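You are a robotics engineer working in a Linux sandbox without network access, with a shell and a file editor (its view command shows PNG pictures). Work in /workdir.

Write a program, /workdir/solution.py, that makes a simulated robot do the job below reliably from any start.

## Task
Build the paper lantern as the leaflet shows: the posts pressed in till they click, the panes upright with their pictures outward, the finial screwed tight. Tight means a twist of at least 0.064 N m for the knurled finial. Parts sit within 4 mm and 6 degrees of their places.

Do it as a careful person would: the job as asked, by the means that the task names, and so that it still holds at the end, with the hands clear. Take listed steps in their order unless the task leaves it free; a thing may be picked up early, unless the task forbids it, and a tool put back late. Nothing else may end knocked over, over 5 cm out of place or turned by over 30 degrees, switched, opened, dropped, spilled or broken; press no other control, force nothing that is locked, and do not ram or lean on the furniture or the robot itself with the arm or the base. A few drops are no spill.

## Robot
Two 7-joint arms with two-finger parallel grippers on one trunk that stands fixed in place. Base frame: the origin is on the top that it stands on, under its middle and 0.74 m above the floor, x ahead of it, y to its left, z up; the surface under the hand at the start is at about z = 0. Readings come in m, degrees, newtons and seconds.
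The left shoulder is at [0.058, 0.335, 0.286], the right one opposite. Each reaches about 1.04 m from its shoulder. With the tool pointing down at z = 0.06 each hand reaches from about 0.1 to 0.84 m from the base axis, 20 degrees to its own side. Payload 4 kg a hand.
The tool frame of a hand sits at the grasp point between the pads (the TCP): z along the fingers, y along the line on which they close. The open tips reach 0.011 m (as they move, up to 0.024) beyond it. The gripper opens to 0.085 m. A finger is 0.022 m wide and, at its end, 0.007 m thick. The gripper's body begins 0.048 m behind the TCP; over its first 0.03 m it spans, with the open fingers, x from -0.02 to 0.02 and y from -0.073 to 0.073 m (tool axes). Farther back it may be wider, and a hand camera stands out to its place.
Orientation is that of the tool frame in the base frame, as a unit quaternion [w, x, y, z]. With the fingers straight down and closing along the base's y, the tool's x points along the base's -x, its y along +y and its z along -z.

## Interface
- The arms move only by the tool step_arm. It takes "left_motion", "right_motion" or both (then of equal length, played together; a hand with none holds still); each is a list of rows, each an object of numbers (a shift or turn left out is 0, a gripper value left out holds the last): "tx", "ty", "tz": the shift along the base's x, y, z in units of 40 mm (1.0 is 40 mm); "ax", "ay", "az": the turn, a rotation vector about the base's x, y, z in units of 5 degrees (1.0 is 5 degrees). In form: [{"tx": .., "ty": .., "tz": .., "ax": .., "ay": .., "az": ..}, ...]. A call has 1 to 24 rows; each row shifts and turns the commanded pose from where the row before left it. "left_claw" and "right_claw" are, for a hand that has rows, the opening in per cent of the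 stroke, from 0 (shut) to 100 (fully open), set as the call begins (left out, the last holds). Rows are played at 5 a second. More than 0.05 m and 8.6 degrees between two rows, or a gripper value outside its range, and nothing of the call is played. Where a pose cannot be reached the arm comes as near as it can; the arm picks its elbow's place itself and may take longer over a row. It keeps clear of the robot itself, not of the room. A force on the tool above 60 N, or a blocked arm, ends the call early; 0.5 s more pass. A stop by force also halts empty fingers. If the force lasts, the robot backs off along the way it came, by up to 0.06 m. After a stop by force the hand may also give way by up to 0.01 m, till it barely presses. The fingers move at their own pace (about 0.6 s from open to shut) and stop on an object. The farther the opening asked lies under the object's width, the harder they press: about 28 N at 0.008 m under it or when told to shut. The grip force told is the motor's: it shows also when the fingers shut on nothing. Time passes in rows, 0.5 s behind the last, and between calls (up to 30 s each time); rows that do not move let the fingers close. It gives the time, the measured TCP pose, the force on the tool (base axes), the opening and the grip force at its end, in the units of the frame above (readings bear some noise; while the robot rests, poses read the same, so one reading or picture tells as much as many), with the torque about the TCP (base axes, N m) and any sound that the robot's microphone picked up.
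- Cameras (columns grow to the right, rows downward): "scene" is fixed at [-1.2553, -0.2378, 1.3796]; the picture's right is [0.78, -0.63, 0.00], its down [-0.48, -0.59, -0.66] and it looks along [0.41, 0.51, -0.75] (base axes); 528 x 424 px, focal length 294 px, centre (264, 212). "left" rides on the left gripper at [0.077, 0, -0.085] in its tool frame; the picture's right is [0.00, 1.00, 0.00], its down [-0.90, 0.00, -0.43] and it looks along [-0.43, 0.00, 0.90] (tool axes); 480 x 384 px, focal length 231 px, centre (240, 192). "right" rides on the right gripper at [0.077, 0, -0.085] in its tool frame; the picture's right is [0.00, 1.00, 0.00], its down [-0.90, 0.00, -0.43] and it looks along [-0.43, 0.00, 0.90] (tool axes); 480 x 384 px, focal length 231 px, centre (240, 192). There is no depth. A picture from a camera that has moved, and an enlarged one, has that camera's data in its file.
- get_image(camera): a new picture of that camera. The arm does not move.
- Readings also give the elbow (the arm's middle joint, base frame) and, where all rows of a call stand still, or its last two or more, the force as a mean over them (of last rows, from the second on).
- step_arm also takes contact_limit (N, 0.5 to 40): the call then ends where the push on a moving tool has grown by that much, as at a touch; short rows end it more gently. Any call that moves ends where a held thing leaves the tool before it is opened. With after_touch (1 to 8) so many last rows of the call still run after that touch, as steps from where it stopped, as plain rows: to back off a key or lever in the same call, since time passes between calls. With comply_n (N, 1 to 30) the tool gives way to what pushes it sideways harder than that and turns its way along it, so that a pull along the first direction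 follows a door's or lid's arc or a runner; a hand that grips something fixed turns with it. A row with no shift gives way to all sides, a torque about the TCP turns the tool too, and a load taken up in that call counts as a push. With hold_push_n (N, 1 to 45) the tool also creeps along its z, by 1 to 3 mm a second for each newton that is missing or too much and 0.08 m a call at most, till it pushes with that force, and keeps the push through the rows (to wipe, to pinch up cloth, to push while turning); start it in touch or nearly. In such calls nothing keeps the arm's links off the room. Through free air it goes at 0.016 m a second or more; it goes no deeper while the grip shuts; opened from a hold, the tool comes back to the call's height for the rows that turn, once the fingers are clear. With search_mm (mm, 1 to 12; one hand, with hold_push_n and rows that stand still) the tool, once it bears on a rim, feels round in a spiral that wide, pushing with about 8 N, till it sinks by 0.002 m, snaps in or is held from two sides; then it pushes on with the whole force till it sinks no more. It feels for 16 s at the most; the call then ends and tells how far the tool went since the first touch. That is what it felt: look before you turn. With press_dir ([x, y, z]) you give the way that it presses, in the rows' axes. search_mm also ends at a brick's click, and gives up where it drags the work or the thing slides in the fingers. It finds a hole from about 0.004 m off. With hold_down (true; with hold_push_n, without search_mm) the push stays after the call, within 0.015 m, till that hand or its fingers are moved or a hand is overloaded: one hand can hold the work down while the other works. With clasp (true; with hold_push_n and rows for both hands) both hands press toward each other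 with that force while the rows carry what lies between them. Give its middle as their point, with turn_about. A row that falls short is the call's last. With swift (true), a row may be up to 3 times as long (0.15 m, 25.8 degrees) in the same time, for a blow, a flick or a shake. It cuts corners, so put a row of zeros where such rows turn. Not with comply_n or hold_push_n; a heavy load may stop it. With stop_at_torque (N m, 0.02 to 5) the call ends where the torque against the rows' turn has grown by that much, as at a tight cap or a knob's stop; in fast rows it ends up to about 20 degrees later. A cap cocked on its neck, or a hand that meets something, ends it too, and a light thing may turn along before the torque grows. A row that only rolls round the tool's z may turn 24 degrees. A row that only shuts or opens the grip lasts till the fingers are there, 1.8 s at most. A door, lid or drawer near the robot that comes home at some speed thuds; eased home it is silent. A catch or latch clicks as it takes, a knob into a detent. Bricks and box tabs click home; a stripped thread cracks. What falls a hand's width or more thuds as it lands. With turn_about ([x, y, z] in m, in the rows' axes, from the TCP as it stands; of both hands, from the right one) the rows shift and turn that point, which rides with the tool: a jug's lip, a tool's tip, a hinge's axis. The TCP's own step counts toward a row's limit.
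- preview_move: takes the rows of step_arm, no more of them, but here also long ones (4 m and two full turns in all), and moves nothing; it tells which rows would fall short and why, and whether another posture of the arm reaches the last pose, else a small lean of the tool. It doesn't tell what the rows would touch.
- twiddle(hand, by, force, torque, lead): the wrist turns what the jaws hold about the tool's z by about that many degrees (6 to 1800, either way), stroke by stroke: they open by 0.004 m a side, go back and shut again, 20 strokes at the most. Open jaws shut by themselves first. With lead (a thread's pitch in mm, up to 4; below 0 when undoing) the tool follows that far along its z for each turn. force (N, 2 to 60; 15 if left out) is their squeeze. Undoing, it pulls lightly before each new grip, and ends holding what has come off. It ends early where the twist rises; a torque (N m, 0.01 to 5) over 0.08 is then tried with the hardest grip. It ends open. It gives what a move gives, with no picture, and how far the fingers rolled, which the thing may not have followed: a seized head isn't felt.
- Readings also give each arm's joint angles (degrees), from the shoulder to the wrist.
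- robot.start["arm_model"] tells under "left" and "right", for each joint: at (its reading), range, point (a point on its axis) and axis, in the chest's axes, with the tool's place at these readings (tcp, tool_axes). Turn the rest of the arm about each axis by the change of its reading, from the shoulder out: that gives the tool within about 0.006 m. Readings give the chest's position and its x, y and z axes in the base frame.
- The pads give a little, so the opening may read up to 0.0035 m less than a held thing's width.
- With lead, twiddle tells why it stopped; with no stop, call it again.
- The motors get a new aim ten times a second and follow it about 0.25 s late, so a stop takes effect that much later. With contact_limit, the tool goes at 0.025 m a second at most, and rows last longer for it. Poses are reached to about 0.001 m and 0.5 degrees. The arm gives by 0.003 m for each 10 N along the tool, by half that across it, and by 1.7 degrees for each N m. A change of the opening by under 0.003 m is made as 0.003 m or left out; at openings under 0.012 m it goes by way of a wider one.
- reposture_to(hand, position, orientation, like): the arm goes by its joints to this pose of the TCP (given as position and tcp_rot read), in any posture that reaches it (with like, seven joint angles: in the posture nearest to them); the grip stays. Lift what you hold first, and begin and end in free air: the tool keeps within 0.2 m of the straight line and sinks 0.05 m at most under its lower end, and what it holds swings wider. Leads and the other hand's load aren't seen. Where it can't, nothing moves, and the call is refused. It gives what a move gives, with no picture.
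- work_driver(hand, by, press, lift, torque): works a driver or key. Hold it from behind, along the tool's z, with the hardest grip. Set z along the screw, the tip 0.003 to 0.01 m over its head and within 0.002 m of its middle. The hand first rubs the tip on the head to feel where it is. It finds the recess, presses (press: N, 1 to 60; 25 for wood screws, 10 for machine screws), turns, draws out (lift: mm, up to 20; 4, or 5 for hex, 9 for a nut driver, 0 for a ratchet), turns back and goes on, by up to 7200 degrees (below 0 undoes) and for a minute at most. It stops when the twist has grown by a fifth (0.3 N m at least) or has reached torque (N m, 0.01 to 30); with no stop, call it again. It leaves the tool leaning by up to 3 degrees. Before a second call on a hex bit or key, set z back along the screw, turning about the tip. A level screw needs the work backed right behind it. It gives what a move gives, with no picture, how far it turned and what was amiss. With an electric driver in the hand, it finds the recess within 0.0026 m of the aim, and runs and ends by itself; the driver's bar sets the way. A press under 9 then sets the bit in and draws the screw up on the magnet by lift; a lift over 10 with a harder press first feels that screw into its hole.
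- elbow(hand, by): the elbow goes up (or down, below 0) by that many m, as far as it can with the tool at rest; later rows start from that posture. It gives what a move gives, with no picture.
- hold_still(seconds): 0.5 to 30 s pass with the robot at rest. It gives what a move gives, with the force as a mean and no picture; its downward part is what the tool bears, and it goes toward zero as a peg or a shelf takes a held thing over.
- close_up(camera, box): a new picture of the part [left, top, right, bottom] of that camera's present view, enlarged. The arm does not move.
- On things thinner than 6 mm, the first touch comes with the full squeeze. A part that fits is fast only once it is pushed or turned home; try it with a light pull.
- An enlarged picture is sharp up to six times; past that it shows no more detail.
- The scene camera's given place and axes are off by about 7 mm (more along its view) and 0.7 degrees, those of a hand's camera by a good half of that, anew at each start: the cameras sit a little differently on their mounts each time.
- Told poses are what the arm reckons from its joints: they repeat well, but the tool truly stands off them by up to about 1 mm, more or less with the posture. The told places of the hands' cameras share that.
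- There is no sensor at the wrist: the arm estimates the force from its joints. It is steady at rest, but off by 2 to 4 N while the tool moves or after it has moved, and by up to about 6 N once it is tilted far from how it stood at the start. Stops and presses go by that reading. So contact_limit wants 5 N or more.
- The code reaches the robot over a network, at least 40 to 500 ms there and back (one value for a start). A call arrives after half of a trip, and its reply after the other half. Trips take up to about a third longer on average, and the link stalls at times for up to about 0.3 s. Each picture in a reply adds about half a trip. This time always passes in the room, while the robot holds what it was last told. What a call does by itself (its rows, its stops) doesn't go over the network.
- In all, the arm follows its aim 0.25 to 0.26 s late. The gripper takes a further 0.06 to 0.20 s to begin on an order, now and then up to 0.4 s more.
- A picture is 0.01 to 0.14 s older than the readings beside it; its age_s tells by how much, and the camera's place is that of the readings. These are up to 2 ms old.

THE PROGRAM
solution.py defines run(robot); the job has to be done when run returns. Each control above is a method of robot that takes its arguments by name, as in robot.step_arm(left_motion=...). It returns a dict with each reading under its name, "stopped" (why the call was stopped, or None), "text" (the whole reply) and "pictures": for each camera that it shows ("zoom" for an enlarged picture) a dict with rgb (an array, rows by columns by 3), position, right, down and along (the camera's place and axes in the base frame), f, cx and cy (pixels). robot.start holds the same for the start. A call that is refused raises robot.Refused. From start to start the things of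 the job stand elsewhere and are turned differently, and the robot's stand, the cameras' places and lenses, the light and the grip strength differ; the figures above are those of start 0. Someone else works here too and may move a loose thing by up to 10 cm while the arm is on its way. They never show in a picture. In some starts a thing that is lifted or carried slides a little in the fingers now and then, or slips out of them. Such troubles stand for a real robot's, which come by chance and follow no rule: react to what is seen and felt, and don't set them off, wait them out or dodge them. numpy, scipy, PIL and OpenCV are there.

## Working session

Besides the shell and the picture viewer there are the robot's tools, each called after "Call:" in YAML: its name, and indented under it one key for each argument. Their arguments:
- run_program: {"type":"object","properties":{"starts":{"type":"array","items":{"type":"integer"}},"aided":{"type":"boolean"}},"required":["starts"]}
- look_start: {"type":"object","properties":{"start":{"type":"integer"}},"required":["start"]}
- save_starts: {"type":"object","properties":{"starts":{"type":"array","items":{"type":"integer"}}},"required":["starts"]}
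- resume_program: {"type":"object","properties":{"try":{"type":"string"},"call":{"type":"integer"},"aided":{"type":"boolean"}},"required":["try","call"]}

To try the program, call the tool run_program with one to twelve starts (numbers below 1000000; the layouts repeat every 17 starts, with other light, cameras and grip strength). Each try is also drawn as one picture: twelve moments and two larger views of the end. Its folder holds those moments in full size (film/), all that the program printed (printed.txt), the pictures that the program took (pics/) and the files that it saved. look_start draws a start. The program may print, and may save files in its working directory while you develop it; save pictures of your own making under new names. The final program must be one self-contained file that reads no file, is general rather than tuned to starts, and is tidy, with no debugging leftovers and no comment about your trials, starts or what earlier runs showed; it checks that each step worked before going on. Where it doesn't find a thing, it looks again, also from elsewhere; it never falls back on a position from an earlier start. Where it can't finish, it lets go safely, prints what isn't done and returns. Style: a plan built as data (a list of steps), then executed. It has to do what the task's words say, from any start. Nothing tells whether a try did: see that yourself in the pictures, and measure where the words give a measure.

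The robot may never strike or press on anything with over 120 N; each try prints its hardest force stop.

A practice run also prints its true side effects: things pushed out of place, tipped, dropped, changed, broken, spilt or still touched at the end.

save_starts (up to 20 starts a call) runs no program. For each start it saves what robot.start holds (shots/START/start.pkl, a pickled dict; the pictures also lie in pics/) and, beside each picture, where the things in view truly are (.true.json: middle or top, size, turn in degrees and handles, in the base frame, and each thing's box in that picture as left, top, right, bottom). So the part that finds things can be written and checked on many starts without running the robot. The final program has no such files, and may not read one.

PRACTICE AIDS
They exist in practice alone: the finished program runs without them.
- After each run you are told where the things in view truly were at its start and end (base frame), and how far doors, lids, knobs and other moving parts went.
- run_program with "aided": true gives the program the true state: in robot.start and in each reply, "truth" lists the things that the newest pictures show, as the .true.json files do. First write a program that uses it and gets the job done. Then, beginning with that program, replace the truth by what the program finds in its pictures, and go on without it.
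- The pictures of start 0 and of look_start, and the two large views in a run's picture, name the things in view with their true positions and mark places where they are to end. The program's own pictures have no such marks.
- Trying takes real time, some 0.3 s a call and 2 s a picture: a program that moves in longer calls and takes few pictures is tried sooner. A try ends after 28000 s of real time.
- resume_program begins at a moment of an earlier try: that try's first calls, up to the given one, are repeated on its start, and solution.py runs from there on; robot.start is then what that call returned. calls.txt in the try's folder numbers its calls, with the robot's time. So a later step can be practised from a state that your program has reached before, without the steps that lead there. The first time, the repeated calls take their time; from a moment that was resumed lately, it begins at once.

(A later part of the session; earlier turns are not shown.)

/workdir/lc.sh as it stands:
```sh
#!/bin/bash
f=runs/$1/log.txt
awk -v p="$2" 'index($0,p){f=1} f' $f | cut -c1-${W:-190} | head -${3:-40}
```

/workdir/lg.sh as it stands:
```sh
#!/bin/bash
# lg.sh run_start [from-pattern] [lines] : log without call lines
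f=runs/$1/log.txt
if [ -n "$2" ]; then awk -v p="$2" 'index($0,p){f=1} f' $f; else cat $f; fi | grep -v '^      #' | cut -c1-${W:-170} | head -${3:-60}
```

```bash
cd /workdir; sed -n 1,430p src/50_job.py
```

```text
# ---------------------------------------------------------------- the job

HOVER = 0.07
RELEASE = 0.014
PANE_ENTRY = 107 * MM
SEAT_TOLERANCE = (3 * MM, 4.5)
TIGHT = 0.1


class Job(Workplace):
    """Takes the parts and fits them to the lantern."""

    def __init__(self, robot):
        super().__init__(robot)
        self.clicked, self.used = set(), collections.Counter()

    # ------------------------------------------------------------ taking a part

    def unease(self, hand, pose):
        """The price of a tool pose for the arm; infinite where it cannot be reached."""
        tilt = angle_between(pose[:3, 2], -UP)
        if tilt > 92 or (strain := max(hand.strain(pose), hand.strain(raised(pose, 0.1)))) > 0.92:
            return math.inf
        reach, _, roll, _ = hand.posture(pose)
        slant = tilt / 90 + (tilt / 60) ** 2
        return strain + slant + ((reach - 0.43) / 0.3) ** 2 + (roll / 400) ** 2

    def crowding(self, poses, openings, obstacles):
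        """The price of tool poses for their nearness to obstacles; infinite where they touch."""
        least = math.inf
        for pose, opening in itertools.product(poses, openings):
            anywhere, body = clearance(pose, opening, obstacles)
            if anywhere < 0:
                return math.inf
            least = min(least, body)
        return max(0.0, 1.0 - least / 0.015)

    def bystanders(self, hand, part):
        """All that a hand has to keep off while it works with a part."""
        return self.known(part) + self.rig.stand + [self.terrain, self.rig.other(hand).parked]

    def taking_price(self, hand, part, grasp):
        pose, others = grasp.on(part), self.bystanders(hand, part)
        coming = [pose @ shift(z=-back) for back in (0, 0.03, HOVER)]
        giver = part.holder.body() if part.holder else []
        snug = grasp.width + 5 * MM
        return max(self.crowding(coming, (snug, grasp.open_width), others + [part] + giver),
                   self.crowding([raised(pose, 0.04), raised(pose, 0.1)], [snug], others))

    def putting_price(self, hand, part, grasp, place):
        poses = [raised(place @ grasp.pose, height) for height in (0, 0.03, 0.07, 0.12)]
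        others = self.bystanders(hand, part) + [fixed(part.name, part.solids, place)]
        return self.crowding(poses, (grasp.width + 5 * MM, grasp.width + RELEASE), others)

    def grasp_plans(self, part, grasps, places):
        """Hands, grasps and places for taking a part and putting it there, the easiest first.

        The costly checks for room are made only for the plans that get to the head of the queue.
        """
        queue, serial = [], itertools.count()

        def offer(price, *plan):
            if price < math.inf:
                heapq.heappush(queue, (price, next(serial), plan))

        for hand, grasp in itertools.product(self.free_hands(), grasps):
            skew = 0.0 if part.holder else 6 * (part.world @ grasp.pose)[2, 1] ** 2
            offer(grasp.price + self.unease(hand, grasp.on(part)) + skew, hand, grasp, None, False)
        while queue:
            price, _, (hand, grasp, place, checked) = heapq.heappop(queue)
            if checked:
                yield hand, grasp, place
            elif place is not None:
                price += self.putting_price(hand, part, grasp, place)
                offer(price, hand, grasp, place, True)
            else:
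                price += self.taking_price(hand, part, grasp)
                for place in places if price < math.inf else ():
                    effort = self.unease(hand, place @ grasp.pose) + gap(part.world, place)[1] / 900
                    offer(price + effort, hand, grasp, place, False)

    def hover_over(self, part, grasps, places):
        """Brings a hand over a part by the easiest plan that its arm can see through."""
        tries = collections.Counter()
        for hand, grasp, place in self.grasp_plans(part, grasps, places):
            kind = hand, grasp.pose[:3, :3].tobytes()
            tries[kind] += 1
            if tries[kind] > 3:
                continue
            if len(tries) > 10:
                break
            if not part.holder:
                self.park(self.rig.other(hand))
            taking, putting = grasp.on(part), place @ grasp.pose
            lifted, over = raised(taking, 0.08), raised(putting, 0.08)
            onward = [taking, lifted, *hand.easiest_way(lifted, over), putting, over]
            if self.travel(hand, taking @ shift(z=-HOVER), grasp.open_width, onward):
                return hand, grasp, place
        raise NoGrasp(f"no hand can take the {part.name} where it is")

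    def refind(self, part):
        """Looks for a part again: first on the lantern or in the rack that it belongs to."""
        if part.holder:
            raise Trouble(f"the {part.name} is not seen where the other hand holds it")
        if part.carrier is self.base:
            self.find_lantern()
            if self.seen_in_place(part, self.close_views(part)):
                return
        for parts, rack, slots in self.racks():
            if part in parts:
                self.read_rack(parts, rack, slots)
                if part.carrier is rack:
                    return
        part.forget()
        self.locate(part)

    def recheck(self, hand, part):
        """How far the hand's camera finds a part from where it was thought to be."""
        expected = part.pose
        view = hand.look(part.extent, 1.15 + 0.015 / part.radius)
        if self.refine(part, [view], self.looseness(part), 10 * MM) < GOOD_FIT:
            part.pose = expected
            return math.inf
        return gap(expected, part.pose)[0]

    def approach(self, part, grasps, places):
        """Brings the open fingers around a part; gives the hand, the grasp and the place."""
        if part.pose is None:
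            self.refind(part)
        for _ in range(5):
            hand, grasp, place = self.hover_over(part, grasps, places())
            miss = self.recheck(hand, part)
            if miss < 8 * MM:
                goal = grasp.on(part)
                hand.move(goal @ shift(z=-0.045), step=0.02)
                if hand.feel(goal, step=5 * MM, force=9.0):
                    miss = math.inf
                else:
                    hand.home_in(goal, [0, 0, 0.01], 0.8 * MM)
                    miss = self.recheck(hand, part)
                if miss < 5 * MM:
                    return hand, grasp, place
                hand.move(goal @ shift(z=-HOVER), step=0.02)
            if miss == math.inf:
                self.refind(part)
        raise Trouble(f"the fingers do not get around the {part.name}")

    def take(self, part, grasps, places):
        """Takes a part from where it rests, or from the other hand.

        Gives the place, of those that are alike, that suits the grasp.
        """
        hand, grasp, place = self.approach(part, grasps, places)
        if grasp.plunge:
            hand.feel(hand.aim @ shift(z=grasp.plunge), step=2 * MM, force=5.0)
        hand.set_opening(grasp.clasp)
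        if not hand.holds(grasp):
            self.back_off(hand, grasp)
            if not part.holder:
                part.forget()
            raise Trouble(f"the fingers missed the {part.name}")
        giver, passing = part.holder, part.grasp
        part.pose, part.carrier, hand.held = inverse(grasp.pose), hand, part
        part.grasp, part.askew, part.presumed = grasp, False, False
        if giver:
            giver.held = None
            self.back_off(giver, passing)
            self.park(giver)
        else:
            self.draw_out(hand)
        return place

    def back_off(self, hand, grasp):
        hand.set_opening(grasp.open_width)
        hand.move(hand.aim @ shift(z=-HOVER), step=0.02)

    def draw_out(self, hand):
        """Slowly lifts the held part clear of all things; one that leans is set straight."""
        part = hand.held
        pose, dots = hand.aim @ part.pose, part.solids[0].dots(0.012)
        if pose[2, 2] > 0.99:
            pose = moved(pose, spin=np.degrees(np.cross(pose[:3, 2], UP)))
        lift, others = 0.03, self.known(hand)
        while lift < 0.13 and room(apply(raised(pose, lift), dots), others).min() < 5 * MM:
            lift += 0.01
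        way = [raised(pose, height) @ part.grasp.pose for height in (4 * MM, lift)]
        if hand.can_follow(way + [raised(way[-1], 0.05)]):
            hand.move(*way, step=0.01)
        else:
            self.rise(hand, lift, 0.01)

    # ------------------------------------------------------------ getting a better hold

    def awkwardness(self, hand, part, tool, opening):
        """The price of a tool pose at a part on the table, for the arm and for want of room."""
        price, others = self.unease(hand, tool), self.bystanders(hand, part)
        if price < math.inf:
            price += self.crowding([raised(tool, 4 * MM)], [opening], others)
        return price

    def standing_places(self, part):
        return [shift(*spot) @ turn(z=angle) for spot in self.free_spots(part) for angle in ROUND]

    def other_places(self, part):
        return [spot for spot in self.standing_places(part) if gap(spot, part.world)[0] > 0.06]

    def lying_places(self, part):
        """Poses for a part on the free table from which a slanted hand takes it most easily."""
        rest = part.resting(90)
        tools = [rest @ grasp.pose for grasp in part.grasps]
        tools = [tool for tool in tools if angle_between(tool[:3, 2], -np.array([1, 0, 1])) < 5]

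        def price(spot):
            return max(min(self.awkwardness(hand, part, shift(*roll) @ spot @ tool, STROKE)
                           for hand in self.rig.hands for tool in tools)
                       for roll in itertools.product((-0.015, 0.015), repeat=2))

        spots = sorted(self.other_places(part), key=price)
        sides = [[spot for spot in spots if spot[1, 3] * side > 0][:4] for side in (1, -1)]
        return [spot @ rest for spot in itertools.chain(*sides) if price(spot) < math.inf]

    def set_down(self, hand, place):
        self.must_travel(hand, raised(place, 0.04) @ inverse(hand.held.pose))
        self.lower(hand, raised(place, -1.5 * MM), force=10.0)
        self.let_go(hand, place, None)

    def put_away(self, hand):
        """Sets the held part down on a free spot of the table."""
        part = hand.held
        rests = [part.resting(tilt) for tilt in (0, 90, -90)]
        places = [spot @ rest for spot in self.standing_places(part) for rest in rests]

        def price(place):
            return self.awkwardness(hand, part, place @ inverse(part.pose), hand.opening)

        if min(map(price, places), default=math.inf) == math.inf:
            raise Trouble(f"there is no free spot for the {part.name}")
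        self.set_down(hand, min(places, key=price))

    def put_straight_down(self, hand):
        hand.resync()
        hand.feel(raised(hand.aim, -hand.held.extent[:, 2].min()), step=5 * MM)
        self.let_go(hand, hand.held.world, None)

    def move_aside(self, part, grasps, places):
        """Takes a part to one of some places on the table, and finds it there."""
        place = self.take(part, grasps, places)
        self.set_down(part.holder, place)
        if not self.inspect(part):
            self.locate(part)

    def stand_aside(self, part):
        self.move_aside(part, part.grasps, lambda: self.standing_places(part))

    def lay_aside(self, part):
        self.move_aside(part, part.grasps, lambda: self.lying_places(part))

    def fish_out(self, part):
        """Takes a small part out of a tight corner, by any hold, and puts it down as it is."""
        def places():
            return [spot @ part.grounded(part.world) for spot in self.other_places(part)]

        self.move_aside(part, part.rough_grasps(), places)

    def slides(self, part):
        """Level shifts that meet no obstacle and give a lying part more room, the best first."""
        things = self.known(part) + self.rig.stand
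        others = things + [self.terrain]
        dots = apply(raised(part.world, 2 * MM), part.solids[0].dots(0.01))
        least = min(room(dots, others).min(), 0.0) - 2.5 * MM

        def price(offset):
            flat = (dots + offset) * [1, 1, 0]
            low = min(thing.distance(flat + 0.01 * UP).min() for thing in things)
            high = room(np.array([(part.middle + offset) * [1, 1, 0] + 0.1 * UP]), others)[0]
            cramp = max(0.03 - low, 0) / 0.015 + max(0.1 - high, 0) / 0.02
            return cramp + np.linalg.norm(offset) / 0.1

        found = []
        for angle in range(0, 360, 15):
            for length in np.arange(1, 16) * 0.01:
                offset = apply(turn(z=angle), [length, 0, 0])
                if room(dots + offset, others).min() < least or (part.middle + offset)[0] < 0.12:
                    break
                if price(offset) < price(0 * offset) - 0.3:
                    found.append((price(offset), offset))
        return [offset for _, offset in sorted(found, key=lambda pair: pair[0])]

    def pressing_poses(self, part):
        """Hands and tool poses for pressing on a lying part with shut fingers, the best first."""
        sky, dots, found = part.middle + UP, gripper_dots(0)[0], []
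        asides = np.array([(0, 0, 0), (0, 0, 1), (0, 0, -1), (0, 1, 0), (0, -1, 0)])
        asides = asides * 0.6 * (part.corners.max(0) - part.centre)
        rays = apply(part.world, part.centre + asides) - sky
        for aside, depth, ray in zip(asides, part.entry(sky, rays), rays):
            if depth == math.inf:
                continue
            for heading, lean, side in itertools.product(ROUND, (0, 20, 40), (-20, 0, 20)):
                attitude = pointing_down(heading, -lean) @ turn(x=side)
                tips = apply(attitude, dots)
                lowest = tips[tips[:, 2] < tips[:, 2].min() + MM].mean(axis=0)
                tool = shift(*sky + depth * ray - lowest) @ attitude
                found += [(self.unease(hand, tool) + np.linalg.norm(aside) / 0.04, hand, tool)
                          for hand in self.rig.hands]
        for price, hand, tool in sorted(found, key=lambda entry: entry[0]):
            poses, others = [raised(tool, MM), raised(tool, 0.05)], self.bystanders(hand, part)
            if price < math.inf and self.crowding(poses, [0.0], others) < 1:
                yield hand, tool

    def drag_plans(self, part):
        """Hands, tool poses and shifts for sliding a lying part into the open."""
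        starts = list(itertools.islice(self.pressing_poses(part), 40))
        drop = part.extent[:, 2].min() * UP
        for offset, (hand, tool) in itertools.product(self.slides(part)[:30], starts):
            way = [moved(tool, share * (offset - drop)) for share in (0.25, 0.5, 0.75, 1)]
            others = self.bystanders(hand, part)
            if (self.unease(hand, way[-1]) < math.inf
                    and all(clearance(pose, 0.0, others)[1] > 0 for pose in way)):
                yield hand, tool, offset

    def drag_clear(self, part):
        """Slides a part that lies too close to other things, under the shut fingers."""
        for hand, tool, offset in itertools.islice(self.drag_plans(part), 0, 40, 5):
            self.park(self.rig.other(hand))
            if self.travel(hand, raised(tool, 0.05), 0.0, [tool, moved(tool, offset)]):
                hand.move(raised(tool, 0.012), step=0.02)
                hand.feel(raised(tool, -5 * MM), step=2 * MM, force=5.0)
                hand.press(7)
                hand.press(7, hand.rows([moved(hand.aim, offset)], 4 * MM))
                hand.move(raised(hand.aim, 0.06), step=0.015)
                part.pose = moved(part.pose, offset)
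                self.locate(part)
                return
        raise NoGrasp(f"the {part.name} cannot be slid clear")

    def present(self, hand):
        """Holds a part between the arms: its top toward the other hand, or else its picture."""
        part, taker = hand.held, self.rig.other(hand)
        others, sight = self.bystanders(hand, part), unit(np.array([0.0, taker.side, 0.7]))
        wanted = [grasp.pose for grasp in part.steep_grasps if not grasp.price]
        points = np.array(list(itertools.product((0.3, 0.42), (-0.1, 0.0, 0.1), (0.22, 0.28))))
        attitudes = [turn(z=taker.side * heading) @ turn(y=180 - tilt) @ turn(z=roll)
                     for heading in (45, 90) for tilt in (0, 45, 70, 90) for roll in ROUND]

        def price(tool):
            place, effort = tool @ part.pose, self.unease(hand, tool)
            if effort < math.inf and part.doubtful:
                return effort + 20 * max(0.0, 0.6 + place[:3, 0] @ sight)
            return effort + min(self.unease(taker, place @ pose) for pose in wanted)

        self.park(taker)
        tools = [shift(*point - apply(attitude @ part.pose, part.centre)) @ attitude
                 for point in points[room(points, others) > part.radius] for attitude in attitudes]
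        for tool in sorted(tools, key=price)[:20]:
            back = tool @ shift(z=-HOVER)
            roomy = self.crowding([raised(tool, -0.02), back], [STROKE], others) < 1
            if roomy and self.travel(hand, tool, onward=[back]):
                return
        raise Trouble(f"the {part.name} cannot be held out")

    def hold_out(self, part):
        """Holds a part out for the other hand, and measures it there."""
        hand = part.holder
        for _ in range(4):
            self.present(hand)
            views = [hand.look(part.extent, 1.3)] + self.watch(hand, part.extent, [(0, hand.side)])
            self.park(self.rig.other(hand))
            trial = functools.partial(self.refine, part, views, (3, 3, 3, 4, 4, 4), 12 * MM)
            if best_outcome([part, *views], slid(part.pose), trial) < GOOD_FIT:
                raise Trouble(f"the {part.name} is not seen clearly in the fingers")
            if not part.doubtful:
                return
            self.read_picture(part, views)
            hold = inverse(part.pose)
            part.grasp = min(part.passing, key=lambda grasp: np.dot(gap(grasp.pose, hold), (1, MM)))
            if part.ready:
                return
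        raise Trouble(f"the picture on the {part.name} cannot be made out")

    def hand_round(self, part):
        """Takes a part by any hold that serves, so that the other hand can take a better one."""
        self.take(part, part.passing, lambda: [raised(part.world, 0.1)])
        self.hold_out(part)

    # ------------------------------------------------------------ lining it up

    def framework(self):
        """The base and the posts that stand in it."""
        return [self.base] + [post for post in self.posts if post.carrier is self.base]

    def anchor(self):
        """The frame that the next part is fitted to, and the things that show where it is."""
        if self.roof.carrier is self.base:
            return self.roof, [self.roof]
        return self.base, self.framework()

    def find_lantern(self):
        """Finds the lantern after it has been moved."""
        before = self.base.pose
        self.locate(self.base)
        alike = [self.base.pose @ turn(z=angle) for angle in SQUARE]
        self.base.pose = min(alike, key=lambda pose: gap(before, pose)[1])

    def watch(self, hand, points, directions):
        """The other hand's view of some points, best in one of some directions."""
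        observer = self.rig.other(hand)

        def worth(vantage):
            seen, heading, pose = vantage
            facing = max(math.cos(math.radians(heading - azimuth(way))) for way in directions)
            return seen + 0.6 * facing + 0.3 * (gap(observer.pose, pose)[0] < 0.02)

        vantages = self.vantages(observer, points, (0.38, 0.46), (-30, -15), [hand.held])
        for _, _, pose in sorted(vantages, key=worth, reverse=True)[:5]:
            if gap(observer.pose, pose)[0] < 0.02 or self.travel(observer, pose, STROKE):
                return [observer.look(points, 1.2)]
        return []

    def surroundings(self, part, place):
        """The points that a picture of a part over its place should hold."""
        seat = apply(self.base.world @ place, part.corners)
        level = max(seat[:, 2].min(), min(seat[:, 2].max(), part.extent[:, 2].min() - 0.015))
        halves = np.abs(part.corners[:, :2]).max(0) / MM + 22
        rim = apply(self.base.world @ place, block(*halves, 1).corners)
        return np.vstack([part.extent, rim * [1, 1, 0] + level * UP])

    def measure(self, hand, views):
        """Fits the held part and the lantern to the views, of which the first is the hand's own.

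        The part may have slid up or down in the fingers, so the fit starts from several heights.
```

```bash
cd /workdir; sed -n 431,830p src/50_job.py
```

```text
        """
        part, (anchor, marks) = hand.held, self.anchor()
        taken, pivot = inverse(part.grasp.pose), shift(*anchor.middle)
        rough = Unknown(self.base, (2, 2, 0, 0, 0, 0.7), pivot)
        fit(views[:1], marks, [rough], self.known(), 8 * MM)

        def trial():
            slide = gap(part.pose, taken)[0]
            unknowns = [Unknown(self.base, (2, 2, 0.5, 0.1, 0.1, 0.7), pivot, roam=0)]
            unknowns += [Unknown(view, (1, 1, 1, 0.1, 0.1, 0.1), roam=2) for view in views[1:]]
            unknowns += [Unknown(part, (3, 0.5, 3, 0.4, 3, 0.5), np.eye(4), roam=1.3)]
            support = fit(views, [part, *marks], unknowns, self.known(), 12 * MM)
            lantern = max(support[mark] for mark in marks)
            return support[part] - 2 * slide, min(support[part], lantern)

        starts = [inverse(hand.pose) @ raised(hand.pose @ taken, slide * MM)
                  for slide in (0, -8, 8, -16, -24)]
        return best_outcome([part, self.base, *views], starts, trial)[1]

    def line_up(self, hand, place, entry):
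        """Brings the held part over its place, which it enters at a height, and measures both."""
        part = hand.held

        def above(height):
            return raised(self.base.world @ place, height) @ inverse(part.pose)

        top = max(thing.extent[:, 2].max() for thing in [self.base, *self.load(self.base)])
        high = max(top - place[2, 3], entry) + 0.035
        for _ in range(4):
            self.must_travel(hand, above(high))
            anchor, marks = self.anchor()
            view = hand.look(np.vstack([anchor.extent, part.extent]))
            unknown = Unknown(self.base, (3, 3, 0, 0, 0, 1.5))
            if max(fit([view], marks, [unknown], self.known(), 10 * MM).values()) > GOOD_FIT:
                break
            unknown.set(np.zeros(6))
            self.find_lantern()
        for _ in range(3):
            if hand.feel(above(entry + 0.015), step=5 * MM, force=8.0):
                hand.move(raised(hand.aim, 0.012), step=5 * MM)
            hand.play([STILL])
            points, across = self.surroundings(part, place), hand.pose[:3, 1]
            views = [hand.look(points)] + self.watch(hand, points, [across, -across])
            if self.measure(hand, views) < GOOD_FIT:
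                raise Trouble(f"the {part.name} and its place are not seen clearly")
            distance, angle = gap(hand.pose, above(entry + 0.015))
            if distance < 5 * MM and angle < 3:
                return

    def steer(self, hand, goal, tolerance):
        """Moves the held part's foot exactly to a pose."""
        hand.resync()
        tool = goal @ inverse(hand.held.pose)
        hand.move(tool, step=5 * MM)
        hand.home_in(tool, hand.held.pose[:3, 3], tolerance)

    def lower(self, hand, *goals, step=3 * MM, force=6.0):
        """Leads the held part through poses until it touches something."""
        tools = [goal @ inverse(hand.held.pose) for goal in goals]
        return hand.feel(*tools, step=step, force=force)

    def height_over(self, part, seat):
        return part.world[2, 3] - seat[2, 3]

    # ------------------------------------------------------------ seating it

    def seat_post(self, hand, seat):
        part, clicks = hand.held, self.rig.clicks
        self.steer(hand, raised(seat, 14.5 * MM), 0.5 * MM)
        self.lower(hand, raised(seat, -1 * MM))
        for force, options in ((8, {}), (12, {"search_mm": 3})):
            if self.rig.clicks == clicks and self.height_over(part, seat) > 8 * MM:
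                hand.press(force, **options)
        if self.rig.clicks == clicks:
            if self.height_over(part, seat) > 7 * MM:
                raise Trouble("the post does not find its socket")
            hand.press(20, [STILL] * 8)
        if self.rig.clicks > clicks:
            self.clicked.add(part)

    def push_home(self, post):
        """Presses on a post's top with the shut fingers, for more force than a grip can pass on."""
        top = apply(post.world, [0, 0, post.corners[:, 2].max()])
        hand, clicks = self.hands_by_distance(top)[0], self.rig.clicks
        goal = moved(plumb(hand.pose), top + tip_reach(0.0) * UP - hand.pose[:3, 3])
        self.must_travel(hand, raised(goal, 0.04))
        hand.move(raised(goal, 0.015), step=0.02, opening=0.0)
        hand.feel(raised(goal, -2 * MM))
        for force in (30, 38, 45):
            if self.rig.clicks == clicks:
                hand.press(force, [STILL] * 8)
        if self.rig.clicks > clicks:
            self.clicked.add(post)
        hand.move(raised(goal, 0.05), step=0.02)

    def seat_plainly(self, hand, seat, entry):
        """Sets a part down into or onto its seat."""
        part = hand.held
        self.steer(hand, raised(seat, entry + 3 * MM), 0.6 * MM)
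        self.lower(hand, raised(seat, -2 * MM), step=2 * MM, force=5.0)
        if self.height_over(part, seat) > 0.5 * entry:
            hand.press(6)
        if self.height_over(part, seat) > 0.6 * entry:
            raise Trouble(f"the {part.name} rests on the rim of its seat")

    def seat_pane(self, hand, seat):
        """Dips one corner of the pane into its groove, leans it in there, and lowers the rest."""
        part = hand.held
        corner = shift(y=part.corners[:, 1].max())
        slant = corner @ turn(x=-4) @ inverse(corner)

        def slanted(sideways, height):
            return seat @ shift(y=sideways * MM, z=height * MM) @ slant

        self.steer(hand, slanted(-1.2, 110), 0.5 * MM)
        way = [slanted(-1.2, 101.5), slanted(1.0, 101.5), slanted(0.8, 95), raised(seat, 85 * MM)]
        if not self.lower(hand, *way, step=2 * MM, force=7.0):
            self.lower(hand, raised(seat, -2 * MM), step=5 * MM, force=8.0)
        if 2 * MM < self.height_over(part, seat) < 90 * MM:
            hand.press(8, [STILL] * 10)
        if self.height_over(part, seat) > 0.025:
            raise Trouble(f"the {part.name} sticks in the grooves")

    def seat_finial(self, hand, seat):
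        """Feels the top of the stud with the finial's rim, then finds where it sinks below that."""
        def height(x, y):
            goal = moved(seat, (turn(z=azimuth(hand.pose[:3, 1])) @ [y, x, 0, 0])[:3] * MM)
            if self.height_over(hand.held, goal) < 5 * MM:
                hand.move(raised(hand.aim, 4 * MM), step=2 * MM)
            self.steer(hand, raised(goal, 7 * MM), 0.4 * MM)
            self.lower(hand, raised(goal, -4 * MM), step=2 * MM, force=5.0)
            hand.press(6, [STILL] * 6)
            return hand.pose[2, 3]

        stud, spots = height(0, 7), ((0, 0), (2, 0), (-2, 0), (0, 2), (0, -2))
        if not any(height(*spot) < stud - 1.5 * MM for spot in spots):
            raise Trouble("the finial does not go onto its stud")

    def let_go(self, hand, seat, carrier):
        """Leaves the held part on the lantern or the table and draws the fingers clear of it."""
        part, hand.held = hand.held, None
        part.pose, part.carrier = seat, None
        part.attach(carrier)
        hand.set_opening(part.grasp.width + RELEASE)
        hand.resync()
        lowest = apply(hand.pose, gripper_dots(round(hand.opening / MM))[0])[:, 2].min()
        hand.move(raised(hand.aim, max(part.extent[:, 2].max() + 0.03 - lowest, 0.05)), step=0.015)

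    def close_views(self, part):
        hand, along = self.nearest_hand(part.middle), part.world[:3, 0] * isinstance(part, Pane)
        return self.tour(hand, [part], (0.3, 0.3), (-25, -10), along=along)

    def seen_in_place(self, part, views):
        """Fits a part on the lantern to the views; tells whether they show it."""
        marks = [mark for mark in self.framework() if mark is not part]
        unknowns = [Unknown(self.base, (1.5, 1.5, 0.5, 0.1, 0.1, 0.7))]
        unknowns += [Unknown(view, (1, 1, 1, 0.1, 0.1, 0.1)) for view in views[1:]]
        unknowns += [Unknown(part, (1.5, 1.5, 2, 1.5, 1.5, 0 if part.round else 2))]
        if views and fit(views, [part, *marks], unknowns, self.known(), 8 * MM)[part] > GOOD_FIT:
            if not isinstance(part, Pane):
                return True
            if self.shows_top(part, views):
                self.read_picture(part, views)
                return True
        for unknown in unknowns:
            unknown.set(np.zeros(6))
        return False

    def confirm(self, part, place):
        """Checks by eye that a part sits in its place; in doubt from two more sides."""
        def sits(views):
            part.pose = place
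            if not self.seen_in_place(part, views):
                return None
            distance, angle = gap(part.pose, place)
            return distance < SEAT_TOLERANCE[0] and angle < SEAT_TOLERANCE[1]

        points = np.vstack([part.extent, self.surroundings(part, place)])
        hands = self.hands_by_distance(part.middle)
        if not part.presumed and sits([hand.look(points, 1.25) for hand in hands]):
            return
        verdict = sits(self.close_views(part))
        if verdict is None:
            self.find_lantern()
            verdict = sits(self.close_views(part))
        if verdict is None:
            part.forget()
            raise Trouble(f"the {part.name} is not seen in its place")
        if not verdict:
            part.attach(None)
            raise Trouble(f"the {part.name} does not sit right")

    def transfer(self, part, places, entry, seat):
        """Takes a part to one of some places on the lantern, seats it there and lets go of it."""
        def targets():
            return [] if part.doubtful else [self.base.world @ place for place in places]

        def price(target):
            tool = target @ inverse(part.pose)
            return self.unease(part.holder, tool) + gap(target, part.world)[1] / 200

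        target = min(targets(), key=price) if part.ready else None
        if target is None or price(target) == math.inf:
            target = self.take(part, part.grasps, targets)
        hand, place = part.holder, inverse(self.base.world) @ target
        self.line_up(hand, place, entry)
        seat(hand, self.base.world @ place)
        self.let_go(hand, self.base.world @ place, self.base)

    def regroove(self, pane):
        """Stands a pane in any free grooves, either way round, to take it anew from there."""
        free = [place for place in PANE_PLACES.values()
                if all(gap(place, part.pose)[0] > 0.02 for part in self.load(self.base))]
        free += [place @ turn(z=180) for place in free]
        self.transfer(pane, free, PANE_ENTRY, self.seat_pane)
        pane.attach(None)

    def improve(self, part):
        """Brings a part into a better position to be taken, by the simplest means that serves."""
        if part.round:
            last_resorts = sorted([self.fish_out, self.drag_clear], key=self.used.__getitem__)
            means = [self.stand_aside, self.lay_aside, *last_resorts]
        else:
            means = [self.regroove] if isinstance(part, Pane) else []
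            means += [self.hand_round if part.passing else self.stand_aside]
            means += [self.drag_clear] if part.carrier is None else []
        for action in means:
            with contextlib.suppress(NoGrasp):
                self.used[action] += 1
                action(part)
                return
        if part.holder:
            self.put_away(part.holder)
        else:
            part.forget()
        raise Trouble(f"no hand gets at the {part.name}")

    def install(self, part, place, entry, seat):
        """Brings a part to its place; by way of another one if no grasp suits both ends."""
        if part.lost_near(self.base.world @ place):
            # It is looked for by turns right in its place and all around.
            part.presumed = not part.presumed
            if part.presumed:
                part.pose, part.carrier = place, self.base
                return
        angles = [0] if isinstance(part, Pane) else range(0, 360, max(part.period, 30))
        places = [place @ turn(z=angle) for angle in angles]
        if part.holder and not part.ready:
            self.hold_out(part)
        for _ in range(5):
            with contextlib.suppress(NoGrasp):
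                self.transfer(part, places, entry, seat)
                return
            self.improve(part)
        raise Trouble(f"no hand can bring the {part.name} to its place")

    def put_in_place(self, part, place, entry, seat=None):
        if part.carrier is not self.base:
            seat = seat or functools.partial(self.seat_plainly, entry=entry)
            self.install(part, place, entry, seat)
        self.confirm(part, place)

    # ------------------------------------------------------------ the steps

    def read_posts(self):
        self.read_rack(*self.racks()[0])

    def read_panes(self):
        self.read_rack(*self.racks()[1])

    def stand_finial_up(self):
        if self.finial.holder:
            self.put_away(self.finial.holder)
        if self.finial.pose is None or not self.inspect(self.finial):
            self.locate(self.finial)
        for _ in range(5):
            if not self.finial.upright:
                self.improve(self.finial)
        if not self.finial.upright:
            raise Trouble("the finial does not stay standing")

    def fit_post(self, index):
        post = self.posts[index]
        if post.carrier is not self.base:
            self.install(post, SOCKETS[index], 12 * MM, self.seat_post)
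        if post not in self.clicked:
            self.confirm(post, SOCKETS[index] @ shift(z=1 * MM))
            self.push_home(post)
        if post not in self.clicked:
            raise Trouble("the post has not clicked")
        post.pose = SOCKETS[index]

    def fit_tea_light(self):
        self.put_in_place(self.tea_light, TEA_LIGHT_PLACE, 6 * MM)

    def fit_pane(self, picture, side):
        self.put_in_place(self.panes[picture], PANE_PLACES[side], PANE_ENTRY, self.seat_pane)

    def fit_roof(self):
        self.put_in_place(self.roof, ROOF_PLACE, 8 * MM)
        # From above, the lantern is now to be told by its roof.
        self.base.solids.append(placed(self.roof.solids[0], self.roof.pose))
        self.base.paint = self.roof.paint

    def fit_finial(self):
        self.put_in_place(self.finial, self.roof.pose @ FINIAL_LOOSE, 3 * MM, self.seat_finial)

    def tighten_finial(self):
        finial = self.finial
        if finial.carrier is not self.base:
            self.fit_finial()
        hand, _, _ = self.approach(finial, finial.steep_grasps, lambda: [finial.world])
        stops = []
        while len(stops) < 12 and stops[-2:] != [True, True]:
            reply = self.rig.call("twiddle", hand=hand.name, by=60 if any(stops[-1:]) else 360,
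                                  lead=1.0, force=15, torque=TIGHT)
            stops.append("torque asked" in str(reply["stopped"]))
        hand.resync()
        hand.move(raised(hand.aim, 0.06), step=0.015)
        self.confirm(finial, self.roof.pose @ FINIAL_HOME)
        if stops[-2:] != [True, True]:
            raise Trouble("the finial does not get tight")

    def stand_clear(self):
        for hand in self.rig.hands:
            self.park(hand)

    def recover(self):
        """After trouble: forgets a part that has slipped out, and lifts the hands into free air."""
        for hand in self.rig.hands:
            hand.resync()
            if hand.held and not hand.holds(hand.held.grasp):
                hand.held.forget()
                hand.held = None
            other = self.rig.other(hand)
            if other.held and gap(hand.pose, other.pose)[0] < 0.2:
                hand.move(hand.aim @ shift(z=-HOVER), step=0.015)
            lowest = hand.held.extent[:, 2].min() if hand.held else hand.pose[2, 3] - 0.025
            if lowest < 0.16:
                self.rise(hand, 0.16 - lowest)

    def give_up(self):
        """Sets down what the hands hold and takes them away."""
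        with contextlib.suppress(Trouble):
            self.recover()
        means = self.put_away, self.put_straight_down
        for hand, action in itertools.product(self.rig.hands, means):
            with contextlib.suppress(Trouble):
                if hand.held:
                    action(hand)
        self.stand_clear()


PLAN = [
    ("finding the parts", Job.take_stock),
    ("calibrating the left camera", Job.calibrate, "left"),
    ("calibrating the right camera", Job.calibrate, "right"),
    ("finding the posts", Job.read_posts),
    ("standing the finial up", Job.stand_finial_up),
    *((f"pressing in post {index + 1}", Job.fit_post, index) for index in range(4)),
    ("setting in the tea light", Job.fit_tea_light),
    ("finding the panes", Job.read_panes),
    ("sliding in the house pane", Job.fit_pane, "house", "back"),
    ("sliding in the moon pane", Job.fit_pane, "moon", "left"),
    ("sliding in the tree pane", Job.fit_pane, "tree", "right"),
    ("sliding in the star pane", Job.fit_pane, "star", "front"),
    ("putting on the roof", Job.fit_roof),
    ("putting on the finial", Job.fit_finial),
    ("screwing the finial tight", Job.tighten_finial),
    ("standing clear", Job.stand_clear),
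]
ATTEMPTS, BUMPS = 10, 3


def carry_out(job, name, action, *arguments):
    """Tries a step until it works; tells whether it did."""
    for attempt in range(ATTEMPTS):
        try:
            if attempt:
                job.recover()
            action(job, *arguments)
            return True
        except Trouble as trouble:
            print(f"{name}: {trouble}")
            if job.rig.bumps >= BUMPS:
                break
    return False


def run(robot):
    job = Job(robot)
    for index, step in enumerate(PLAN):
        if not carry_out(job, *step):
            carry_out(job, "letting go", Job.give_up)
            print("Not done:", "; ".join(name for name, *_ in PLAN[index:]))
            return
    print("The lantern is built.")
```

```bash
cd /workdir; grep -n "STEP\|TROUBLE\|  > " runs/031_start234/log.txt | cut -c1-160
```

```text
1:STEP finding the parts t0 call 0
19:STEP calibrating the left camera t28 call 21
37:STEP calibrating the right camera t54 call 33
58:STEP finding the posts t84 call 49
65:STEP standing the finial up t102 call 58
74:  > stand_aside finial t110
75:   TROUBLE t110 no hand can take the finial where it is
76:  > lay_aside finial t110
102:  > stand_aside finial t160
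128:STEP pressing in post 1 t209 call 114
152:STEP pressing in post 2 t242 call 139
180:STEP pressing in post 3 t292 call 169
214:STEP pressing in post 4 t351 call 207
243:STEP setting in the tea light t400 call 238
268:STEP finding the panes t442 call 266
276:  > read_picture house pane t462
278:  > read_picture moon pane t462
280:  > read_picture tree pane t462
282:  > read_picture star pane t462
284:STEP sliding in the house pane t462 call 278
315:  > read_picture house pane t510
317:STEP sliding in the moon pane t510 call 312
346:  > read_picture moon pane t558
348:STEP sliding in the tree pane t558 call 344
349:   TROUBLE t558 no hand can take the tree pane where it is
350:  > regroove tree pane t558
371:   TROUBLE t594 the tree pane sticks in the grooves
376:   TROUBLE t606 there is no free way for the left hand
377:   TROUBLE t606 there is no free way for the left hand
378:   TROUBLE t606 there is no free way for the left hand
379:   TROUBLE t606 there is no free way for the left hand
380:   TROUBLE t606 there is no free way for the left hand
381:   TROUBLE t606 there is no free way for the left hand
382:   TROUBLE t606 there is no free way for the left hand
383:   TROUBLE t606 there is no free way for the left hand
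384:   TROUBLE t606 there is no free way for the left hand
385:STEP letting go t606 call 374
386:  > put_away left t606
```

```bash
cd /workdir; W=230 ./lc.sh 031_start234 'STEP sliding in the tree' 60; ls runs/031_start234 runs/031_start234/fits | head -120 | tr '\n' ' '
```

```text
STEP sliding in the tree pane t558 call 344
   TROUBLE t558 no hand can take the tree pane where it is
  > regroove tree pane t558
   grasp tree pane left pick (160.7 329.9 111.3|y77.2 t135.3) strain 0.83 place (205.9 89.9 133.7|y-89.6 t135.1) strain 0.00 cpu0.3
      #346 t563.5 step r n13  P[368.9, -570.8, 420.5] F[-1.0, -2.0, -1.1] w84.8/0 J-15,10,28,76,-4,94,-48 
      #348 t566.5 step l n11 {'left_claw': 28.7} P[176.0, 377.1, 160.8] F[1.6, -1.2, 2.6] w24.0/0 J-75,29,-27,129,-6,67,-25 
   fit069 t566 tree pane 0.86 (153.4 321.7 4.8|y-14.9 t3.7) | tree [-1.2,-0.1,0,0,-0.9,0.6] cpu0.0
      #350 t567.9 step l n3  P[173.0, 359.6, 143.3] F[-0.7, 0.5, 3.5] w24.0/0 J-72,30,-26,132,-6,61,-27 
      #351 t570.5 step l n10 {'contact_limit': 9.0} P[163.0, 329.6, 110.5] F[0.6, 2.3, 2.3] w24.0/0 J-70,36,-26,139,-6,49,-28 
   home_in [-0.4 -0.1  0.7] -> [-0.4 -0.1  0.7] ang 0.09
   fit070 t570 tree pane 0.94 (153.1 321.9 4.8|y-15.1 t3.7) | tree [0.3,-0.1,0.1,0,0,-0.1] cpu0.0
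      #353 t572.6 step l n4 {'left_claw': 0.0} P[162.7, 329.7, 110.8] F[-0.7, 2.3, 2.7] w2.4/24 J-70,36,-26,139,-6,49,-28 
      #355 t574.3 step l n5  P[156.5, 332.3, 141.0] F[0.8, 0.4, 1.4] w2.4/25 J-76,30,-29,139,-8,56,-22 
      #357 t580.0 step l n24  P[206.3, 89.9, 276.8] F[1.6, 0.3, 1.1] w2.4/25 J38,44,-60,89,28,115,-16 
   fit071 t580 base 0.59 (251.1 98.2 1.3|y0.2 t0.3) post 0.74  post 0.00  post 0.92  post 0.00  | base[-0.4,-2.2,0,0,0,0.1] cpu0.1
      #359 t582.0 step l n5 {'contact_limit': 8.0} P[206.0, 87.3, 255.7] F[2.4, -1.2, 2.5] w2.4/25 J41,44,-55,90,27,111,-14 
      #360 t582.8 step l n1  P[206.0, 87.3, 255.9] F[2.5, -1.1, 2.5] w2.4/25 J41,44,-55,90,27,111,-14 
      #363 t586.6 step r n13 {'right_claw': 100.0} P[362.0, -36.3, 377.0] F[-0.3, -1.0, -1.0] w84.8/0 J22,21,-4,75,-26,96,-66 
   meas072 t587 tree pane 0.83 (206.9 99.5 148.9|y-178.9 t0.5) 0.00/0.83/0.76/0.84/0.72/0.68 inhand [-0.7, -0.3, 1.1] [-0.3, -0.1, -0.5] base (250.9 98.8 1.0|y0.1 t0.4) views 2
      #365 t589.7 step l n4  P[204.2, 81.9, 246.0] F[3.2, -1.4, 1.8] w2.4/25 J44,47,-54,88,28,112,-15 
      #366 t590.7 step l n2  P[204.4, 81.9, 245.8] F[3.1, -1.4, 1.6] w2.4/25 J44,46,-53,88,28,112,-14 
   home_in [ 0.3  0.5 -0.4] -> [ 0.1  0.5 -0.2] ang 0.37
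      #367 t593.5 step l n19 {'contact_limit': 7.0} P[204.5, 80.4, 236.8] F[3.1, -0.3, 2.9] w2.4/25 J44,47,-52,89,28,111,-14 stopped in row 11 (left hand): the force on the tool changed by as much as was asked; the commanded pose 
   TROUBLE t594 the tree pane sticks in the grooves
      #369 t595.0 step l n4  P[204.4, 79.7, 268.1] F[3.6, -1.3, -0.8] w2.4/25 J46,43,-49,86,26,114,-11 
      #371 t599.9 step r n13  P[369.9, -570.5, 420.7] F[0.1, -0.9, 0.0] w84.8/0 J-16,10,27,75,-3,94,-48 
      #373 t605.5 step l n24  P[370.3, 570.0, 419.1] F[1.8, -2.3, 1.0] w2.4/25 J-36,10,0,75,2,93,-53 
      #374 t606.3 step l n1  P[370.2, 569.9, 419.6] F[2.0, -2.2, 0.8] w2.4/25 J-36,10,0,75,1,94,-53 
   TROUBLE t606 there is no free way for the left hand
   TROUBLE t606 there is no free way for the left hand
   TROUBLE t606 there is no free way for the left hand
   TROUBLE t606 there is no free way for the left hand
   TROUBLE t606 there is no free way for the left hand
   TROUBLE t606 there is no free way for the left hand
   TROUBLE t606 there is no free way for the left hand
   TROUBLE t606 there is no free way for the left hand
   TROUBLE t606 there is no free way for the left hand
STEP letting go t606 call 374
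  > put_away left t606
      #376 t639.0 step l n9  P[273.9, 559.9, 146.8] F[-0.7, -3.2, 1.0] w2.4/25 J-73,37,5,108,-32,75,-22 
      #377 t642.5 step l n14 {'contact_limit': 10.0} P[274.1, 560.0, 104.8] F[-0.1, -0.2, 2.8] w2.4/25 J-73,42,5,109,-34,70,-19 
      #378 t644.1 step l n4 {'left_claw': 19.3} P[274.1, 560.0, 104.8] F[-0.1, -0.3, 1.7] w16.0/0 J-73,42,5,109,-34,70,-19 
      #379 t645.7 step l n5  P[273.9, 560.1, 158.9] F[-1.1, -0.3, 2.3] w16.0/0 J-72,35,6,108,-32,77,-23 
      #381 t648.2 step l n9  P[370.0, 568.8, 420.0] F[0.2, -0.3, -0.9] w16.0/0 J-37,10,-0,75,2,94,-54 
END t648
runs/031_start234: calls.txt film film.png fits log.txt pics printed.txt solution.py state_00.pkl state_01.pkl state_02.pkl state_03.pkl state_04.pkl state_05.pkl state_06.pkl state_07.pkl state_08.pkl state_09.pkl state_10.pkl state_11.pkl state_12.pkl state_13.pkl state_19.pkl terrain.png truth.pkl  runs/031_start234/fits: 001.jpg 002.jpg 003.jpg 004.jpg 005.jpg 006.jpg 007.jpg 008.jpg 009.jpg 010.jpg 011.jpg 012.jpg 013.jpg 014.jpg 015.jpg 016.jpg 017.jpg 018.jpg 019.jpg 020.jpg 021.jpg 022.jpg 023.jpg 024.jpg 025.jpg 026.jpg 027.jpg 028.jpg 029.jpg 030.jpg 031.jpg 032.jpg 033.jpg 034.jpg 035.jpg 036.jpg 037.jpg 038.jpg 039.jpg 040.jpg 041.jpg 042.jpg 043.jpg 044.jpg 045.jpg 046.jpg 047.jpg 048.jpg 049.jpg 050.jpg 051.jpg 052.jpg 053.jpg 054.jpg 055.jpg 056.jpg 057.jpg 058.jpg 059.jpg 060.jpg 061.jpg 062.jpg 063.jpg 064.jpg 065.jpg 066.jpg 067.jpg 068.jpg 069.jpg 070.jpg 071.jpg 072.jpg 
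```

View /workdir/runs/031_start234/fits/072.jpg

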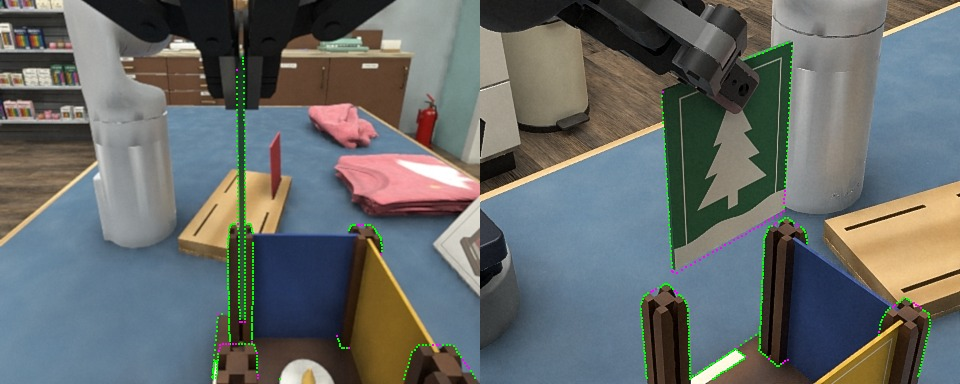

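```bash
cd /workdir; python3 tr.py 031_start234 "tree" | tail -20; W=200 ./lg.sh 031_start234 'STEP finding the panes' 85; cat tr.py
```

```text
tree pane #8 [154, 321, 58] y-107 t3
tree pane #287 [155, 320, 58] y-106 t4
tree pane #353 [156, 320, 58] y-106 t4
tree pane #355 [153, 321, 88] y-105 t0
tree pane #357 [207, 102, 224] y90 t1
tree pane #359 [207, 99, 203] y90 t1
tree pane #365 [205, 97, 194] y89 t4
tree pane #367 [205, 95, 185] y89 t4
tree pane #369 [205, 95, 216] y89 t4
tree pane #373 [370, 601, 375] y-90 t47
tree pane #374 [370, 601, 375] y-89 t47
tree pane #376 [280, 549, 94] y-61 t0
tree pane #377 [280, 550, 52] y-61 t0
tree pane #378 [277, 548, 52] y-61 t4
tree pane #379 [232, 533, 13] y-56 t81
tree pane #380 [232, 533, 13] y-56 t82
tree pane #381 [232, 533, 12] y-56 t82
STEP finding the panes t442 call 266
   fit057 t458 pane rack 0.87 (207.3 365.6 0.2|y163.5 t0.0) | pane [2.1,3.4,0.2,0,0,-0.6] cpu0.1
   fit058 t462 house pane 0.98 (228.8 298.7 6.4|y163.5 t3.5) moon pane 0.93  tree pane 0.85  star pane 0.95  | house[0.1,0.1,0.2,0.1,-3.5,0.1] moon [0.8,-0.1,-2.0,0.1,-3.2,1.5] tree [0,-0.5,-1.5,-0.3,
  > read_picture house pane t462
   snow doubtful False (228.8 298.7 6.4|y-16.5 t3.5)
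  > read_picture moon pane t462
   snow doubtful False (185.0 432.9 4.2|y-15.1 t3.2)
  > read_picture tree pane t462
   snow doubtful False (153.0 321.8 4.7|y-15.6 t2.9)
  > read_picture star pane t462
   snow doubtful False (262.3 409.9 6.5|y-16.2 t3.2)
STEP sliding in the house pane t462 call 278
   grasp house pane right pick (233.9 294.7 105.9|y72.6 t164.7) strain 0.00 place (296.0 103.5 127.2|y-90.0 t165.0) strain 0.79 cpu0.8
   fit059 t473 house pane 0.96 (228.8 298.9 6.3|y-16.6 t3.2) | house[0.3,-0.2,0,0,0.3,-0.2] cpu0.0
   home_in [-0.3 -0.1 -0.2] -> [-0.3 -0.1 -0.2] ang 0.38
   fit060 t477 house pane 0.95 (228.8 298.8 6.3|y-16.6 t3.0) | house[0.2,0.1,0,0,0.2,0] cpu0.0
   fit061 t486 base 0.86 (250.8 100.4 1.4|y0.1 t0.2) post 0.40  post 0.73  post 0.89  post 0.89  | base[-0.5,-0.4,0,0,0,0] cpu0.1
   meas062 t494 house pane 0.92 (296.5 101.9 149.5|y-179.9 t0.1) 0.00/0.94/0.93/0.77/0.65/0.57 inhand [-0.3, -0.5, -0.3] [-0.3, 0.1, -0.0] base (251.0 100.2 1.4|y0.1 t0.2) views 2
   home_in [0.1 1.1 0.1] -> [0.  0.1 0.4] ang 0.34
   fit063 t510 house pane 0.77 (296.3 100.2 26.5|y-179.9 t0.1) base 0.77  post 0.84  post 0.84  post 0.93  post 0.92  | base[0,-0.1,-0.2,0,0.1,-0.1] View[0.4,-0.3,0.3,0,0,0] house[0.4,0,-0.7,-0.1,0.1,
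  > read_picture house pane t510
   snow doubtful False (296.3 100.2 26.5|y-179.9 t0.1)
STEP sliding in the moon pane t510 call 312
   grasp moon pane left pick (191.7 436.3 102.7|y76.8 t149.8) strain 0.00 place (255.8 145.3 125.8|y0.0 t150.0) strain 0.00 cpu0.4
   fit064 t519 moon pane 0.90 (185.3 432.7 4.2|y-15.9 t3.7) | moon [-0.7,0.1,0,0,-0.4,-0.8] cpu0.0
   home_in [-0.4  0.8  0.1] -> [0.2 0.3 0. ] ang 0.15
   fit065 t525 moon pane 0.87 (184.8 432.4 4.3|y-16.1 t3.6) | moon [0.4,0.5,0.1,0,0,-0.2] cpu0.0
   fit066 t533 base 0.84 (251.6 100.6 1.2|y0.0 t0.1) post 0.66  post 0.78  post 0.87  post 0.91  | base[0.6,0.5,0,0,0,-0.1] cpu0.1
   meas067 t540 moon pane 0.93 (251.7 146.4 151.9|y-90.1 t0.1) 0.00/0.94/0.69/0.95/0.66/0.65 inhand [-0.8, -0.9, -3.2] [0.2, 0.2, 0.1] base (251.8 100.3 1.6|y0.0 t0.3) views 2
   home_in [-0.2 -0.6  0.4] -> [ 0.   0.1 -0.1] ang 0.38
   fit068 t558 moon pane 0.93 (251.2 146.2 26.3|y-89.7 t0.7) base 0.86  post 0.87  post 0.86  post 0.90  post 0.93  | base[-0.3,0.2,-0.3,0.1,0,0.1] View[-0.8,0.4,-0.8,0.2,0.1,0] moon [0,0.8,-1.0,0.8,0
  > read_picture moon pane t558
   snow doubtful False (251.2 146.2 26.3|y-89.7 t0.7)
STEP sliding in the tree pane t558 call 344
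   TROUBLE t558 no hand can take the tree pane where it is
  > regroove tree pane t558
   grasp tree pane left pick (160.7 329.9 111.3|y77.2 t135.3) strain 0.83 place (205.9 89.9 133.7|y-89.6 t135.1) strain 0.00 cpu0.3
   fit069 t566 tree pane 0.86 (153.4 321.7 4.8|y-14.9 t3.7) | tree [-1.2,-0.1,0,0,-0.9,0.6] cpu0.0
   home_in [-0.4 -0.1  0.7] -> [-0.4 -0.1  0.7] ang 0.09
   fit070 t570 tree pane 0.94 (153.1 321.9 4.8|y-15.1 t3.7) | tree [0.3,-0.1,0.1,0,0,-0.1] cpu0.0
   fit071 t580 base 0.59 (251.1 98.2 1.3|y0.2 t0.3) post 0.74  post 0.00  post 0.92  post 0.00  | base[-0.4,-2.2,0,0,0,0.1] cpu0.1
   meas072 t587 tree pane 0.83 (206.9 99.5 148.9|y-178.9 t0.5) 0.00/0.83/0.76/0.84/0.72/0.68 inhand [-0.7, -0.3, 1.1] [-0.3, -0.1, -0.5] base (250.9 98.8 1.0|y0.1 t0.4) views 2
   home_in [ 0.3  0.5 -0.4] -> [ 0.1  0.5 -0.2] ang 0.37
   TROUBLE t594 the tree pane sticks in the grooves
   TROUBLE t606 there is no free way for the left hand
   TROUBLE t606 there is no free way for the left hand
   TROUBLE t606 there is no free way for the left hand
   TROUBLE t606 there is no free way for the left hand
   TROUBLE t606 there is no free way for the left hand
   TROUBLE t606 there is no free way for the left hand
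   TROUBLE t606 there is no free way for the left hand
   TROUBLE t606 there is no free way for the left hand
   TROUBLE t606 there is no free way for the left hand
STEP letting go t606 call 374
  > put_away left t606
END t648
import pickle,sys
# tr.py run name [from to]
T=pickle.load(open('runs/%s/truth.pkl'%sys.argv[1],'rb'))
a,b=(int(sys.argv[3]),int(sys.argv[4])) if len(sys.argv)>3 else (0,9999)
for name in T:
    if sys.argv[2] in name:
        last=None
        for n,ts in sorted(T[name].items()):
            s=' ; '.join('%s y%.0f t%.0f'%([round(v*1000) for v in t['centre']],t['yaw'],t['tilt']) for t in ts)
            if a<=n<=b and s!=last: print(name,'#%d'%n,s)
            last=s
```

```bash
cd /workdir; grep -c "meas.* pane" runs/0[12]*/log.txt runs/03*/log.txt | awk -F: '{s+=$2} END{print s, "pane measures"}'; grep "sticks in the grooves\|no free way\|rests on the rim\|does not find its socket\|go onto its stud" runs/*/log.txt | cut -c1-140 | awk -F'[/ ]+' '{k=$2" "$6" "$7" "$8" "$9" "$10" "$11; c[k]++} END{for(k in c) print k, c[k]}' | sort | tail -40
```

```text
178 pane measures
013_start2 there is no free way for 3
014_start2 the house pane sticks in the 1
015_start121 there is no free way for 1
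015_start122 there is no free way for 1
016_start123 there is no free way for 1
017_start140 the finial rests on the rim 1
017_start147 the finial rests on the rim 4
017_start151 the finial rests on the rim 1
019_start137 the house pane sticks in the 1
019_start138 the house pane sticks in the 2
019_start138 the moon pane sticks in the 5
023_start162 the post does not find its 3
026_start195 the tree pane sticks in the 1
028_start209 the post does not find its 2
028_start222 the tea light rests on the 2
031_start234 the tree pane sticks in the 1
031_start234 there is no free way for 9
```

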